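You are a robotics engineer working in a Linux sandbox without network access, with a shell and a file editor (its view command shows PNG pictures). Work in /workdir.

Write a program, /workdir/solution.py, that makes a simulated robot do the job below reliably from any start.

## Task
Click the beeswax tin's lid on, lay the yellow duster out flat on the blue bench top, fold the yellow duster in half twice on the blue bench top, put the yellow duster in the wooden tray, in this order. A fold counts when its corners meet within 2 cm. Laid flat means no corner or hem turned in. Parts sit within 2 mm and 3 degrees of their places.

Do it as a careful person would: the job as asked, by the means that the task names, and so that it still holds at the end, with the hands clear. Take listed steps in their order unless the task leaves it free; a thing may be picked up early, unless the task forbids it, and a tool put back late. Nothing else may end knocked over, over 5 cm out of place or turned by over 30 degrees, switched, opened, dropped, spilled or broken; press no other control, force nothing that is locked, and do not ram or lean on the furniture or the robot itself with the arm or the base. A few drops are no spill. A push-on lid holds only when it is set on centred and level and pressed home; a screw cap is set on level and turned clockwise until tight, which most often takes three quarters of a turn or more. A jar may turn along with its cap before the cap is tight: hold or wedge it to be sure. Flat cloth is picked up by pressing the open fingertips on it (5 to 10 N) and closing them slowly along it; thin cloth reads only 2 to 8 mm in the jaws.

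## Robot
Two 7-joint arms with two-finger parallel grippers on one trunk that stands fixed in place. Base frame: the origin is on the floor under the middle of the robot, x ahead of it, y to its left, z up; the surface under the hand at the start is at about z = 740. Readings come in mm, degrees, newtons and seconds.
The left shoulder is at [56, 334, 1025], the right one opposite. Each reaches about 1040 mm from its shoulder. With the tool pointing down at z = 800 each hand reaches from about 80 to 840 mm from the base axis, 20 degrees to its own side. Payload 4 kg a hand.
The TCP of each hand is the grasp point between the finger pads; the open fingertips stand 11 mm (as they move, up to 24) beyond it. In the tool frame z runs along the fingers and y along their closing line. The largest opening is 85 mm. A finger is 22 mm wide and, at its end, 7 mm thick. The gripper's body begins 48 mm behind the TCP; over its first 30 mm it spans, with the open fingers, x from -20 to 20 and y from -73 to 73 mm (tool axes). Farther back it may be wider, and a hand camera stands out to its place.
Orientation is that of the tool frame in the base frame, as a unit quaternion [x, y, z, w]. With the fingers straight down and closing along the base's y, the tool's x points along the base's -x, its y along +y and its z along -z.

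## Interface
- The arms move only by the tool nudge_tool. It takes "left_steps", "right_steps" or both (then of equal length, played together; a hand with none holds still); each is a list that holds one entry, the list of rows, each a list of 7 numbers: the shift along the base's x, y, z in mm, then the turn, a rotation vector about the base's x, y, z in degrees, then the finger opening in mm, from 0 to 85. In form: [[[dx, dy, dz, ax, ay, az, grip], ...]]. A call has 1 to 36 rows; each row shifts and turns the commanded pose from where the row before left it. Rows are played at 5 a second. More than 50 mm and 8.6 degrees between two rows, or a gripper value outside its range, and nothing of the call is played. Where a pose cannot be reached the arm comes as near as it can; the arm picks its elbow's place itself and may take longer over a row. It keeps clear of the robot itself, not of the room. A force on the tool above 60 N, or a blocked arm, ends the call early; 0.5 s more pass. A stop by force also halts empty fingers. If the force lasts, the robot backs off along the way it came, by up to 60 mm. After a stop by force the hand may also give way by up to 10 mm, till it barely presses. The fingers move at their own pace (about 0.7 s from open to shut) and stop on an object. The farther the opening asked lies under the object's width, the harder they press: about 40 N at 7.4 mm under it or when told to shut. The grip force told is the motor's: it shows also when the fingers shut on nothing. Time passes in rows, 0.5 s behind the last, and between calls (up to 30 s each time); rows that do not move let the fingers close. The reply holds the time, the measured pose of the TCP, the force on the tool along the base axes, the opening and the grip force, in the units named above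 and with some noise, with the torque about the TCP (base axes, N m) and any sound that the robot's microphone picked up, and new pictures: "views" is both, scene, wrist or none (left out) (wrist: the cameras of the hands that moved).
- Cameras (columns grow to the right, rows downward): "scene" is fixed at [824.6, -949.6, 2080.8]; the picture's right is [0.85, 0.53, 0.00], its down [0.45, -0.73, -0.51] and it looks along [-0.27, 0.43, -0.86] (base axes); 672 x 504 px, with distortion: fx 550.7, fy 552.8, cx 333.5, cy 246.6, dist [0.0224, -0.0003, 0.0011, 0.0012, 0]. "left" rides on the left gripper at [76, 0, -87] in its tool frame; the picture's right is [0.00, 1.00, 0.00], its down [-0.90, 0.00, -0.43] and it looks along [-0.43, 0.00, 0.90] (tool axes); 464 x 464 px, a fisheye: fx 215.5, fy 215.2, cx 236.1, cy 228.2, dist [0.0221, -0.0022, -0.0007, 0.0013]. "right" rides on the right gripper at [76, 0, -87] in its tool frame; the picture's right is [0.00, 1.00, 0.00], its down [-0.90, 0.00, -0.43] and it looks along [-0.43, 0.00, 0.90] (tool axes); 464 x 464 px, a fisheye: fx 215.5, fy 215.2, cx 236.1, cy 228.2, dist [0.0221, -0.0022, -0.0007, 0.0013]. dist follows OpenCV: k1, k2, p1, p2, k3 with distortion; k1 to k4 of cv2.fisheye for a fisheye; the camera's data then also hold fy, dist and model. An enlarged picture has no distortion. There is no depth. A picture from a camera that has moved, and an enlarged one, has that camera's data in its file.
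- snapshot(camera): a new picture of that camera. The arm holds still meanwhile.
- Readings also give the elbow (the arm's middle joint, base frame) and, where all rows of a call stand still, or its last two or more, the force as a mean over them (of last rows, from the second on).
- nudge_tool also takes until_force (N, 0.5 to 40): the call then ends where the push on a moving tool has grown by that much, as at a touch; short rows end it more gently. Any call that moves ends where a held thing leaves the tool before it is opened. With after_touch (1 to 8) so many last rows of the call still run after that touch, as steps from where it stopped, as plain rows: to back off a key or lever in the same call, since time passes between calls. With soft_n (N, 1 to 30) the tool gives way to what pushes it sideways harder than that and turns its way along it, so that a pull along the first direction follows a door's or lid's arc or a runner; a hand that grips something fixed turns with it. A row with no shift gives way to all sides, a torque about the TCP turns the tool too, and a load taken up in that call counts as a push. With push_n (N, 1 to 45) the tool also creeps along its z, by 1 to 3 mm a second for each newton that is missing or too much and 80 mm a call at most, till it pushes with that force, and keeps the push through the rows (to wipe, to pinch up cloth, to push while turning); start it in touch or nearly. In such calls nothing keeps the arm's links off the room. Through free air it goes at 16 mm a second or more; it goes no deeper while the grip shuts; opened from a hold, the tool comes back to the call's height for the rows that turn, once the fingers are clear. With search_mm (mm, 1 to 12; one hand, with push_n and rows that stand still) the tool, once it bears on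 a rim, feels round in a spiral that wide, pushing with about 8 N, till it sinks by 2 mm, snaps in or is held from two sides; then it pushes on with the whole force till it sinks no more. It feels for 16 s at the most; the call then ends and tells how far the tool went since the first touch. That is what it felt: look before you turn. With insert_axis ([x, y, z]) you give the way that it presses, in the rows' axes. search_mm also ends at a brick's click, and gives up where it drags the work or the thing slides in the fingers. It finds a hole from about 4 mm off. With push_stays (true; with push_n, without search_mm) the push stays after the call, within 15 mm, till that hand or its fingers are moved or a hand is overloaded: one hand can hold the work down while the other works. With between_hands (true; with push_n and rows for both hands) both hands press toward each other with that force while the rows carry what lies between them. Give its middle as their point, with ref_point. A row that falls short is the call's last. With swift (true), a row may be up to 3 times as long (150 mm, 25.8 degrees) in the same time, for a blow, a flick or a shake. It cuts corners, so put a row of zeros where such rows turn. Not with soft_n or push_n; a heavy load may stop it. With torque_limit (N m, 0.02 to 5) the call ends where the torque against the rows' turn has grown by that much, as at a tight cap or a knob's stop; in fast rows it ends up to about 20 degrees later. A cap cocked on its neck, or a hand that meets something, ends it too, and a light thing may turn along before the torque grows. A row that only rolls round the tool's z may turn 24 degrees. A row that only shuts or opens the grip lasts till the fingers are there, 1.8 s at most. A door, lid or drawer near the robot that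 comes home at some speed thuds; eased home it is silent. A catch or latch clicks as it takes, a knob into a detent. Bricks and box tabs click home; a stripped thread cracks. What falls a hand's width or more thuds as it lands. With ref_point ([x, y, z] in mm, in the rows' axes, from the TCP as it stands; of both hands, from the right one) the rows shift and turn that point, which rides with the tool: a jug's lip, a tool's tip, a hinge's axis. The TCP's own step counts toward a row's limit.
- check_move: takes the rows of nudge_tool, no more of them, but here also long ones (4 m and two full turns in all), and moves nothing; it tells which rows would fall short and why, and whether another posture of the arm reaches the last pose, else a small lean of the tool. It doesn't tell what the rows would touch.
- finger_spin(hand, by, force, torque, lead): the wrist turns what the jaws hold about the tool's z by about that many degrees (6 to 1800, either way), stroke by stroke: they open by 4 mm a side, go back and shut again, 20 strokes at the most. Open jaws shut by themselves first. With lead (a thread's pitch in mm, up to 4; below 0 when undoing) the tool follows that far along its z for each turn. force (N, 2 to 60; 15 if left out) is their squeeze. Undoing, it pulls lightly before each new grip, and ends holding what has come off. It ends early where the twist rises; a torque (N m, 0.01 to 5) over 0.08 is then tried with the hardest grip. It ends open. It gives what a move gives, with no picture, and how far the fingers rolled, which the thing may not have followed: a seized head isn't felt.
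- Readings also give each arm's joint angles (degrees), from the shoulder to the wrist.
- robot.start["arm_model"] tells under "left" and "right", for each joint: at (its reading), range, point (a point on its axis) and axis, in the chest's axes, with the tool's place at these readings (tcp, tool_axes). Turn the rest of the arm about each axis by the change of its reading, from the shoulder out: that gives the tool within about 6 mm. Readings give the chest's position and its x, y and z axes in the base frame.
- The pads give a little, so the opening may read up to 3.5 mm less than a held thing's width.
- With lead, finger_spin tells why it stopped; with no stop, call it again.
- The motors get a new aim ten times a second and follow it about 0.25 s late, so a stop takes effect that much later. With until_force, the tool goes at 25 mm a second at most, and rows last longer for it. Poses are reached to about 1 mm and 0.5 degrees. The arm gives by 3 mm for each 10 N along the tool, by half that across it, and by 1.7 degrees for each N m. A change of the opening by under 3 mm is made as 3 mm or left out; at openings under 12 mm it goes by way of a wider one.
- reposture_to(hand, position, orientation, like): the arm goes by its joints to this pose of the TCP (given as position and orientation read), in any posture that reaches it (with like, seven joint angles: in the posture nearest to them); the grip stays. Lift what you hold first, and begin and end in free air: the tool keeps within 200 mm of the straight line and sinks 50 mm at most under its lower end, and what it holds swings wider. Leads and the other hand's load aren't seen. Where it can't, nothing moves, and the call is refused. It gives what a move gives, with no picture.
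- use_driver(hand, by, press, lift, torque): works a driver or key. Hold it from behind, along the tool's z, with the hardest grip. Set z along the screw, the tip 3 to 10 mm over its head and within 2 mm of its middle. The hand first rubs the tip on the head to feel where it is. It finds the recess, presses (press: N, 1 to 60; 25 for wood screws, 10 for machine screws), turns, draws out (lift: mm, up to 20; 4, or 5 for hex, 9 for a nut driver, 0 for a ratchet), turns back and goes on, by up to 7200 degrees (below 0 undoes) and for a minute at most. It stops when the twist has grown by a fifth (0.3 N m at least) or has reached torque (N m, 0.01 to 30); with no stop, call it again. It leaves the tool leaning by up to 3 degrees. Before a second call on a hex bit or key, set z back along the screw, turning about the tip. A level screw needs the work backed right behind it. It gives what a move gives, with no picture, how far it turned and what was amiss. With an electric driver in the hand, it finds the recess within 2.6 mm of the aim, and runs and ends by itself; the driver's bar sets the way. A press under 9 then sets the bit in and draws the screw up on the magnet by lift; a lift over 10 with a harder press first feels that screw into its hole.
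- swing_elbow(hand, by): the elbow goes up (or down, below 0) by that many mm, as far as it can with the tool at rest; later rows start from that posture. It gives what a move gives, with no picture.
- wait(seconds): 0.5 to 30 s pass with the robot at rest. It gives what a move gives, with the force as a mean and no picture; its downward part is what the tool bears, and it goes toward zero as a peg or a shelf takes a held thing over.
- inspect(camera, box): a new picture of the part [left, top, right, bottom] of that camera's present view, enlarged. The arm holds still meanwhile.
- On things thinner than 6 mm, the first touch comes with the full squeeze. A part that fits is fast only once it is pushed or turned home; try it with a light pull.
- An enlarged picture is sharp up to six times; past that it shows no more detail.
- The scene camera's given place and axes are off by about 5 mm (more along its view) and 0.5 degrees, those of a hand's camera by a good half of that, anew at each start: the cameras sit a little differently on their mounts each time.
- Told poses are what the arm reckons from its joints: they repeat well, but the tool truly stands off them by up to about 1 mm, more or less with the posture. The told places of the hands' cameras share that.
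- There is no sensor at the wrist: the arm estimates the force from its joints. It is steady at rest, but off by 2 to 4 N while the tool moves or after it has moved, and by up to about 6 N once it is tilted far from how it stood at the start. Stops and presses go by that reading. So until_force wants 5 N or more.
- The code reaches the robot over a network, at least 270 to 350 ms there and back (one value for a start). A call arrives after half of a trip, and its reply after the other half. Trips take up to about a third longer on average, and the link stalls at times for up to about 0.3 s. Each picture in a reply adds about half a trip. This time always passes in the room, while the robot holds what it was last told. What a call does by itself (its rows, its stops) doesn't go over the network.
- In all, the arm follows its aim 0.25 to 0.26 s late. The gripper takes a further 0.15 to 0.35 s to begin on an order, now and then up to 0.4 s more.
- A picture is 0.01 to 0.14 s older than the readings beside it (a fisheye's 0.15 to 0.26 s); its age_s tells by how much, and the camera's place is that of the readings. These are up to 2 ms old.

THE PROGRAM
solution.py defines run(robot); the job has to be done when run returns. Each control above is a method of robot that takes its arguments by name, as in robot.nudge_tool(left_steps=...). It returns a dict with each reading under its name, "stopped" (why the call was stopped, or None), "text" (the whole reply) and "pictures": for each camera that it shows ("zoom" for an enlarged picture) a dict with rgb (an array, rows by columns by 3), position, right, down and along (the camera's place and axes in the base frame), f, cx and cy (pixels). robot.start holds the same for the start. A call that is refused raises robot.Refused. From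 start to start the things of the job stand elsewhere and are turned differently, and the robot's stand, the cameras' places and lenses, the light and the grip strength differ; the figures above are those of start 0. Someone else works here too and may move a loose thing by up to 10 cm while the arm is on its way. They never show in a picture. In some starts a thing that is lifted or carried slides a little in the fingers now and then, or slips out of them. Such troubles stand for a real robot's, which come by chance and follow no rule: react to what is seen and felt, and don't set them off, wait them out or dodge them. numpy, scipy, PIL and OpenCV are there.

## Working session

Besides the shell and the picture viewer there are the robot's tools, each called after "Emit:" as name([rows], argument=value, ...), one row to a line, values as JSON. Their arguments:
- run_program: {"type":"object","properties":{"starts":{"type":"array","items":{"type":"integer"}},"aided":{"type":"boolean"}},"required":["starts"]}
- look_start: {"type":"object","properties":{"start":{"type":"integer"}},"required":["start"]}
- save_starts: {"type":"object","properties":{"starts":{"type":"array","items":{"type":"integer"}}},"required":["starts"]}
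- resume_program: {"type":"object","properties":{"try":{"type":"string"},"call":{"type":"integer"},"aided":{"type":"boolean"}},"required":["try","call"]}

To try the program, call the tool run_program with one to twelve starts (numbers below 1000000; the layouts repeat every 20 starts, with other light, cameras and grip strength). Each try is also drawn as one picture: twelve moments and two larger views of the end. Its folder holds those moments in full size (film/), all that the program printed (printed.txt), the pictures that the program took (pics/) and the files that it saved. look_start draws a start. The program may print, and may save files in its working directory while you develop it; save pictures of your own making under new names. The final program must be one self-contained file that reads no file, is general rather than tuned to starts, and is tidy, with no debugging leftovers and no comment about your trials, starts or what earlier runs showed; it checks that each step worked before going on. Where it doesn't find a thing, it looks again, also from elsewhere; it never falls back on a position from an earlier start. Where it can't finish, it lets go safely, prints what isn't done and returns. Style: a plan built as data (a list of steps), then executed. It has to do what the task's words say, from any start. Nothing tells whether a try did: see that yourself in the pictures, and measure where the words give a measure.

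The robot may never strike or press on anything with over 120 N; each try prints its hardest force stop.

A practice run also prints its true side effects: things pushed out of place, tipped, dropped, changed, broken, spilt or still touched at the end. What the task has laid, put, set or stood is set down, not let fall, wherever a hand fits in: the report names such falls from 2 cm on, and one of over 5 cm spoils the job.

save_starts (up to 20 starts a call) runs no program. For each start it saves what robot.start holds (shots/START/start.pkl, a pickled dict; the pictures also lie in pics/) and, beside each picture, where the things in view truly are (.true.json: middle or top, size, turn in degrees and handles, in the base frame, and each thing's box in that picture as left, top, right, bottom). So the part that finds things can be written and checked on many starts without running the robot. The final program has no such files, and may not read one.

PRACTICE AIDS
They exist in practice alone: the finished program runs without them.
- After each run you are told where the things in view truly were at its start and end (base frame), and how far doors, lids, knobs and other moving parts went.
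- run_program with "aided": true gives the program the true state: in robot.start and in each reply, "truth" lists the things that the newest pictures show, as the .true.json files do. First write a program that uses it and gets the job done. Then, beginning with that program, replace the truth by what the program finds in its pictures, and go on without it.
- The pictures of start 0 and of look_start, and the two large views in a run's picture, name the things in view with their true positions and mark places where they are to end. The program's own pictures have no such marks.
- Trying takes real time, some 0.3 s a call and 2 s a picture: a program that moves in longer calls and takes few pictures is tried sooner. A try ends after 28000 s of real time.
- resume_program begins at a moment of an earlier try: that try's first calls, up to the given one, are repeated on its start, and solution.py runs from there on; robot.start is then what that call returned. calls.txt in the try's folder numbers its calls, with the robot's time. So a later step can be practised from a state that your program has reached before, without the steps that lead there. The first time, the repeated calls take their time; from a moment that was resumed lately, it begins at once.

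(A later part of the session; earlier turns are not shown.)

```bash
cd /workdir/dev; cat dbg.py big.py res.py draw.py mk.sh; cat sm.py ld.py; ls
```

```text
# ======== development only
import os, pickle, time, inspect as _insp, traceback
np.set_printoptions(precision=1, suppress=True, linewidth=200)
LOG=open('log.txt','w'); TRUTH={}; COUNT=[0,0]; LAST={}
def log(*a): print(*a,file=LOG,flush=True)
def cloth():
    t=TRUTH.get('yellow duster')
    if t and 'own_corners' in t:
        c=np.array(t['own_corners']); d=[int(round(norm(c[i]-c[j]))) for i,j in ((0,1),(1,2),(2,3),(3,0),(0,2),(1,3))]
        log('   cloth',c.astype(int).tolist(),'top',t['top_z'],'open',t['lies_open'],'DIST',d)
_call=Arms.call
def _logged(self,control,**kw):
    for t in self.state.get('truth') or []: TRUTH.setdefault(t['name'],t)
    who=next((f.function for f in _insp.stack(0)[1:] if f.function not in ('call','play','move','stay','can_move','lower','lift','<lambda>','<listcomp>','<dictcomp>')),'')
    COUNT[1]+=1
    rep=_call(self,control,**kw); L=self.state
    for t in rep.get('truth') or []: TRUTH[t['name']]=t
    if control=='check_move': log('   check:',' | '.join(l[:200] for l in rep['text'].split('\n') if not l.startswith(('left_','right_','chest','time'))))
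    elif control in ('snapshot','inspect'): LAST[control]=next(iter(rep['pictures'].values()))
    else:
        log(f"[{who}] t={L['time']} #{COUNT[1]} real={time.time()%10000:.0f}",*[f"{h[0]}:{L[h+'_position']} F{L[h+'_force']} T{L[h+'_ft_torque']} g{L[h+'_finger_gap']}/{L[h+'_grip_force']}" for h in HANDS],*[np.round(L[h+'_joint angles']).astype(int) for h in HANDS])
        for l in rep.get('text','').split('\n'):
            if not l.startswith(('left_','right_','chest','time')) and l.strip() and 'allow a turn' not in l: log('     >',l[:260])
    return rep
Arms.call=_logged
def frame(im,size=560):
    k=min(1,size/max(im.shape[:2])); im=cv2.resize(im,None,fx=k,fy=k); o=np.zeros((size,size,3),np.uint8); o[:im.shape[0],:im.shape[1]]=im; return o
def hook(cls,name,after=None,before=None):
    f=getattr(cls,name)
    def g(self,*a,**k):
        if before:
            try: before(self,*a,**k)
            except Exception: log(traceback.format_exc())
        r=f(self,*a,**k)
        if after:
            try: after(self,r,*a,**k)
            except Exception: log(traceback.format_exc())
        return r
    setattr(cls,name,g)
_tv=TopView.__init__
def _tvi(self,pictures,*a,**k): _tv(self,pictures,*a,**k); self._src=(pictures,a,k)
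TopView.__init__=_tvi
def _look(self,D):
    if D is LAST.get('D'): return
    LAST['D']=D; c=D.corners(); COUNT[0]+=1; LAST['n']=f'x{COUNT[0]:03d}_look'
    log('   SEEN %s #%d area %.2f hemmed %.2f flaps %s flat %d once %d twice %d'%(LAST['n'],COUNT[1],D.area/DUSTER**2,D.hemmed.mean(),[int(norm(a-b)) for a,b in D.flaps()],D.lies_flat(),D.folded_once(),D.folded_twice()),norm(c-np.roll(c,1,0)),c.ravel()); cloth()
    b=self.station.bench
    pickle.dump((D.view._src,dict(front=b.front,ends=b.ends,tin=b.tin,bare=b.bare,distances=b.distances),dict(TRUTH)),open(LAST['n']+'.pkl','wb'))
    cv2.imwrite(LAST['n']+'.png',frame(draw(D))[...,::-1])
hook(Laundry,'look',_look)
def _carry(self,c,_):
    log('   CARRY over',c.over,'turn %.0f width %.0f'%(c.turn,c.width or 0),*[f'{h} bite {b.point} az {azimuth(b.way):.0f} yaw {c.poses[h].yaw:.0f} lean {c.poses[h].lean} -> {c.route[-1][h].tip} yaw {c.route[-1][h].yaw:.0f};' for h,b in c.bites.items()])
    cv2.imwrite(LAST['n']+'.png',frame(draw(LAST['D'],[(b.span()[0],b.span()[-1]) for b in c.bites.values()]))[...,::-1])
    LAST['carry']=c
hook(Laundry,'first_possible',_carry)
SPY=[False,0]
def spy(L,tag):
    if not SPY[0]: return
    st=L.station; c=LAST['carry']; m=np.mean([st.pose(h).tip for h in c.bites],axis=0); m[2]=(m[2]+BENCH)/2
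    u=project(st.robot.start['pictures']['scene'] if 'scene' in st.robot.start['pictures'] else SCENE[0],m); w=75 if max(norm(o) for o in c.offsets.values())>100 else 55
    box=[int(v) for v in np.clip([u[0]-w,u[1]-w*.75,u[0]+w,u[1]+w*.75],0,[671,503,671,503])]
    im=st.call('inspect',camera='scene',box=box)['pictures']['zoom']['rgb']; SPY[1]+=1
    cv2.imwrite(f"{LAST['n'][:4]}_s{SPY[1]:02d}_{tag}.jpg",im[...,::-1]); log('   SPY',tag); cloth()
SCENE=[]
hook(Laundry,'pinch',lambda s,r,*a: spy(s,'pinch'))
_follow=Laundry.follow
def follow(self,route):
    if not SPY[0] or len(route)<6: _follow(self,route); return spy(self,'part')
    cuts=[0,4,len(route)]
    for a,b in zip(cuts,cuts[1:]): _follow(self,route[a:b]); spy(self,f'way{b}')
Laundry.follow=follow
for name in ('fold','put_away'):
    hook(Laundry,name,lambda s,r,*a: (spy(s,'end'),SPY.__setitem__(0,False)),lambda s,*a: SPY.__setitem__(0,True))
hook(Laundry,'spread',None,lambda s,*a: SPY.__setitem__(0,False))
hook(Laundry,'has_moved',lambda s,r,*a: log('   MOVED?',r))
hook(Laundry,'find_tray',lambda s,r: log('   TRAY',r,TRUTH.get('duster tray')))
hook(Laundry,'look_in_tray',lambda s,r: (log('   IN TRAY',r is None),cloth()))
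def tt(n): return (TRUTH.get(n) or {}).get('centre'),(TRUTH.get(n) or {}).get('tilt')
hook(Tin,'look',lambda s,r: log('   TINLOOK',r,'true',tt('beeswax tin'),tt('beeswax lid')))
hook(Tin,'sight',lambda s,r,p,h,l: log('   SIGHT lettered',l,r[0],'true',tt('beeswax lid' if l else 'beeswax tin')))
hook(Tin,'seat',lambda s,r,p: log('   SEAT',r))
hook(Tin,'press_home',lambda s,r,p: log('   TOP',r))
hook(Station,'calibrate',lambda s,r,h,*a: log('   CALIB',h,s.camera_error.get(h)))
hook(Station,'survey',lambda s,r,_: log('   BENCH',s.bench.front,s.bench.ends,TRUTH.get('blue bench top')))
hook(Station,'make_safe',None,lambda s: log('   SETBACK',traceback.format_exc().strip().split('\n')[-1]))
class Cap(Exception): pass
CAP=[1e9]
_run=run
def _capped(self):
    if self.station.state['time']>CAP[0]: raise Cap()
def caphook(name):
    f=getattr(Laundry,name)
    def g(self,*a,**k): _capped(self); return f(self,*a,**k)
    setattr(Laundry,name,g)
caphook('spread')
def run(robot):
    try: _run(robot)
    except Cap: print('CAP')
    except Exception: print(traceback.format_exc()); log(traceback.format_exc())
CAP[0]=900
_mp=make_plan
def make_plan(st):
    p=_mp(st); L=p[2].look.__self__; n=[int(abs(st.robot.start['right_position'][0])*10)]
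    def second(D):
        n[0]+=1; v=n[0]%3; log('   VARIANT',['two','one','slant'][v])
        L.fold(D,[second_folds,lambda d,b:single_folds(d,b,0),lambda d,b:single_folds(d,b,30)][v],16.)
    p[2]=p[2]._replace(tries=99)
    p[4]=p[4]._replace(act=second,done=lambda D:D.folded_twice() and st.state['time']>600)
    return p
CAP[0]=0
_mp=make_plan
def make_plan(st):
    SCENE.append(st.call('snapshot',camera='scene')['pictures']['scene'])
    st.bench=Bench([st.snapshot(h) for h in HANDS]); st.bench.tin=np.array([493.,283.]); st.camera_error={'left':np.array([1.7,-.6,0])}
    p=_mp(st); p[2].look.__self__.place=np.array([545.,0]); return p[2:]
def draw(D,marks=()):
    v=D.view; im=v.rgb.copy(); px=lambda p:tuple(int(a) for a in np.round((np.asarray(p)[:2]-v.low)/v.step))
    im[D.seams&~D.red]=(255,0,255)
    for h in D.hems():
        r=h.points; n=np.array([across(unit(b-a)) for a,b in zip(r[:-1],r[1:])])*-6
        cv2.polylines(im,[np.array([px(p) for p in r[1:]+n])],False,(255,255,255),2)
    for p,l in D.hem_corners: cv2.line(im,px(p),px(p-heading(l.mean())*20),(0,255,0),3)
    for p,q in marks: cv2.line(im,px(p),px(q),(0,0,0),2); cv2.circle(im,px(q),5,(0,0,0),2)
    im=np.ascontiguousarray(im.transpose(1,0,2)[::-1,::-1])
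    c=D.corners(); cv2.putText(im,f'{D.area/DUSTER**2:.2f} {D.hemmed.mean():.2f} {D.lies_flat():d}{D.folded_once():d}{D.folded_twice():d} '+' '.join(f'{a:.0f}' for a in norm(c-np.roll(c,1,0))),(5,im.shape[0]-8),0,0.7,(255,255,255),2)
    return im
#!/bin/bash
cd /workdir/dev; cat "$@" > ../solution.py
import sys,re,glob
def summ(r):
    out=[]; t=0; cur=None; last=None; gaps=''
    for l in open(f'/workdir/runs/{r}/log.txt'):
        m=re.search(r' t=([\d.]+)',l)
        if m: t=float(m.group(1))
        if 'SEEN' in l:
            m=re.search(r'x(\d+)_look #(\d+) area (\S+) hemmed (\S+) flaps (\[.*?\]) flat (\d) once (\d) twice (\d) \[(.*?)\]',l)
            cur=f"{int(m[1]):2d} #{m[2]} t{t:.0f} A{m[3]} h{m[4]} {m[6]}{m[7]}{m[8]} fl{m[5].replace(' ','')} s{','.join('%.0f'%float(v) for v in m[9].split())}"; out.append(cur); want=True
        elif 'cloth [[' in l and out:
            d=l.split('DIST')[1].strip().replace(' ',''); o=re.search(r'open (\S+)',l)[1]
            if want: out[-1]+=f' | o{o} {d}'; want=False
        elif 'IN TRAY True' in l: out.append('   IN TRAY'); want=True
        elif 'VARIANT' in l: out[-1]+=' '+l.split()[1].upper()
        elif 'CARRY' in l and out:
            n=l.count('bite'); w=re.search(r'width (\d+)',l)[1]; ov='True' in l
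            out[-1]+=f" => {'hem'+w if int(w) else ('two' if n==2 else 'tip')}{'^' if ov else ''} tn{re.search(r'turn (\S+)',l)[1]}"; hands=[h[0] for h in ('left','right') if h+' bite' in l]; gaps=''; mark=len(out[-1])
        elif l.startswith('[pinch]') and out:
            g=dict(zip('lr',re.findall(r' g(\S+)',l))); out[-1]=out[-1][:mark]+' g'+' '.join(f"{g[h].split('/')[0]}/{float(g[h].split('/')[1]):.0f}" for h in hands)
        elif 'SETBACK' in l:
            s=' !'+l.split('Setback:')[-1].strip()[:40]
            if not out: out.append('')
            if not out[-1].endswith(s): out[-1]+=s
        elif 'left the tool' in l and out: out[-1]+=' LEFT'
    print('=====',r); print('\n'.join(out))
for a in sys.argv[1:]:
    for d in sorted(glob.glob(f'/workdir/runs/{a}'),key=lambda d:int(d.split('start')[-1])): summ(d.split('/')[-1])
import sys,glob,pickle,time; sys.path.insert(0,'/workdir')
from solution import *
np.set_printoptions(precision=0, suppress=True, linewidth=200)
def ld(f):
    (pics,a,k),b,T=pickle.load(open(f,'rb'))
    B=Bench.__new__(Bench); B.__dict__.update(b); B.view=TopView([pics[0]],Bench.LOW,Bench.HIGH,Bench.STEP)
    return Duster(TopView(pics,*a,**k),B),B,T
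def files(*specs):
    f=[]
    for r in specs:
        r,*rg=r.split(':'); g=sorted(glob.glob(f'/workdir/runs/{r}/x*look.pkl'))
        f+=[g[int(i)-1] for i in rg[0].split(',')] if len(rg)==1 else g[int(rg[0])-1:int(rg[1])] if rg else g
    return f
def up(im): return np.ascontiguousarray(im.transpose(1,0,2)[::-1,::-1])
def grid(ims,cols,size,labels,out='/workdir/dev/s.png'):
    rows=(len(ims)+cols-1)//cols; o=np.zeros((rows*size[1],cols*size[0],3),np.uint8)
    for i,(im,l) in enumerate(zip(ims,labels)):
        k=min(size[0]/im.shape[1],size[1]/im.shape[0],1); im=cv2.resize(im,None,fx=k,fy=k,interpolation=cv2.INTER_AREA); cv2.putText(im,l,(2,14),0,0.5,(255,255,255),2)
        y,x=i//cols*size[1],i%cols*size[0]; o[y:y+im.shape[0],x:x+im.shape[1]]=im[:size[1],:size[0]]
    cv2.imwrite(out,o[...,::-1])
def lab(f): return f.split('/')[-2].split('start')[-1]+':'+f.split('/')[-1][1:4]
big.py
brief.py
colors.py
core.py
d.png
dbg.py
draw.py
f.sh
heaps.py
job.py
kin.py
lb.sh
ld.py
lg.sh
lg2.sh
log.txt
looks.py
mk.sh
multi.py
old
old2
old3
pic.py
plan.py
res.py
s.png
scene0.png
scene12.png
scene18.png
scene6.png
see.py
sh.py
sheet.py
show.py
sj.py
sm.py
t1.py
t2.py
t3.py
t4.py
t5.py
t6.py
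t7.py
t8.py
t9.py
v025
xp.py
xp2.py
xp3.py
```

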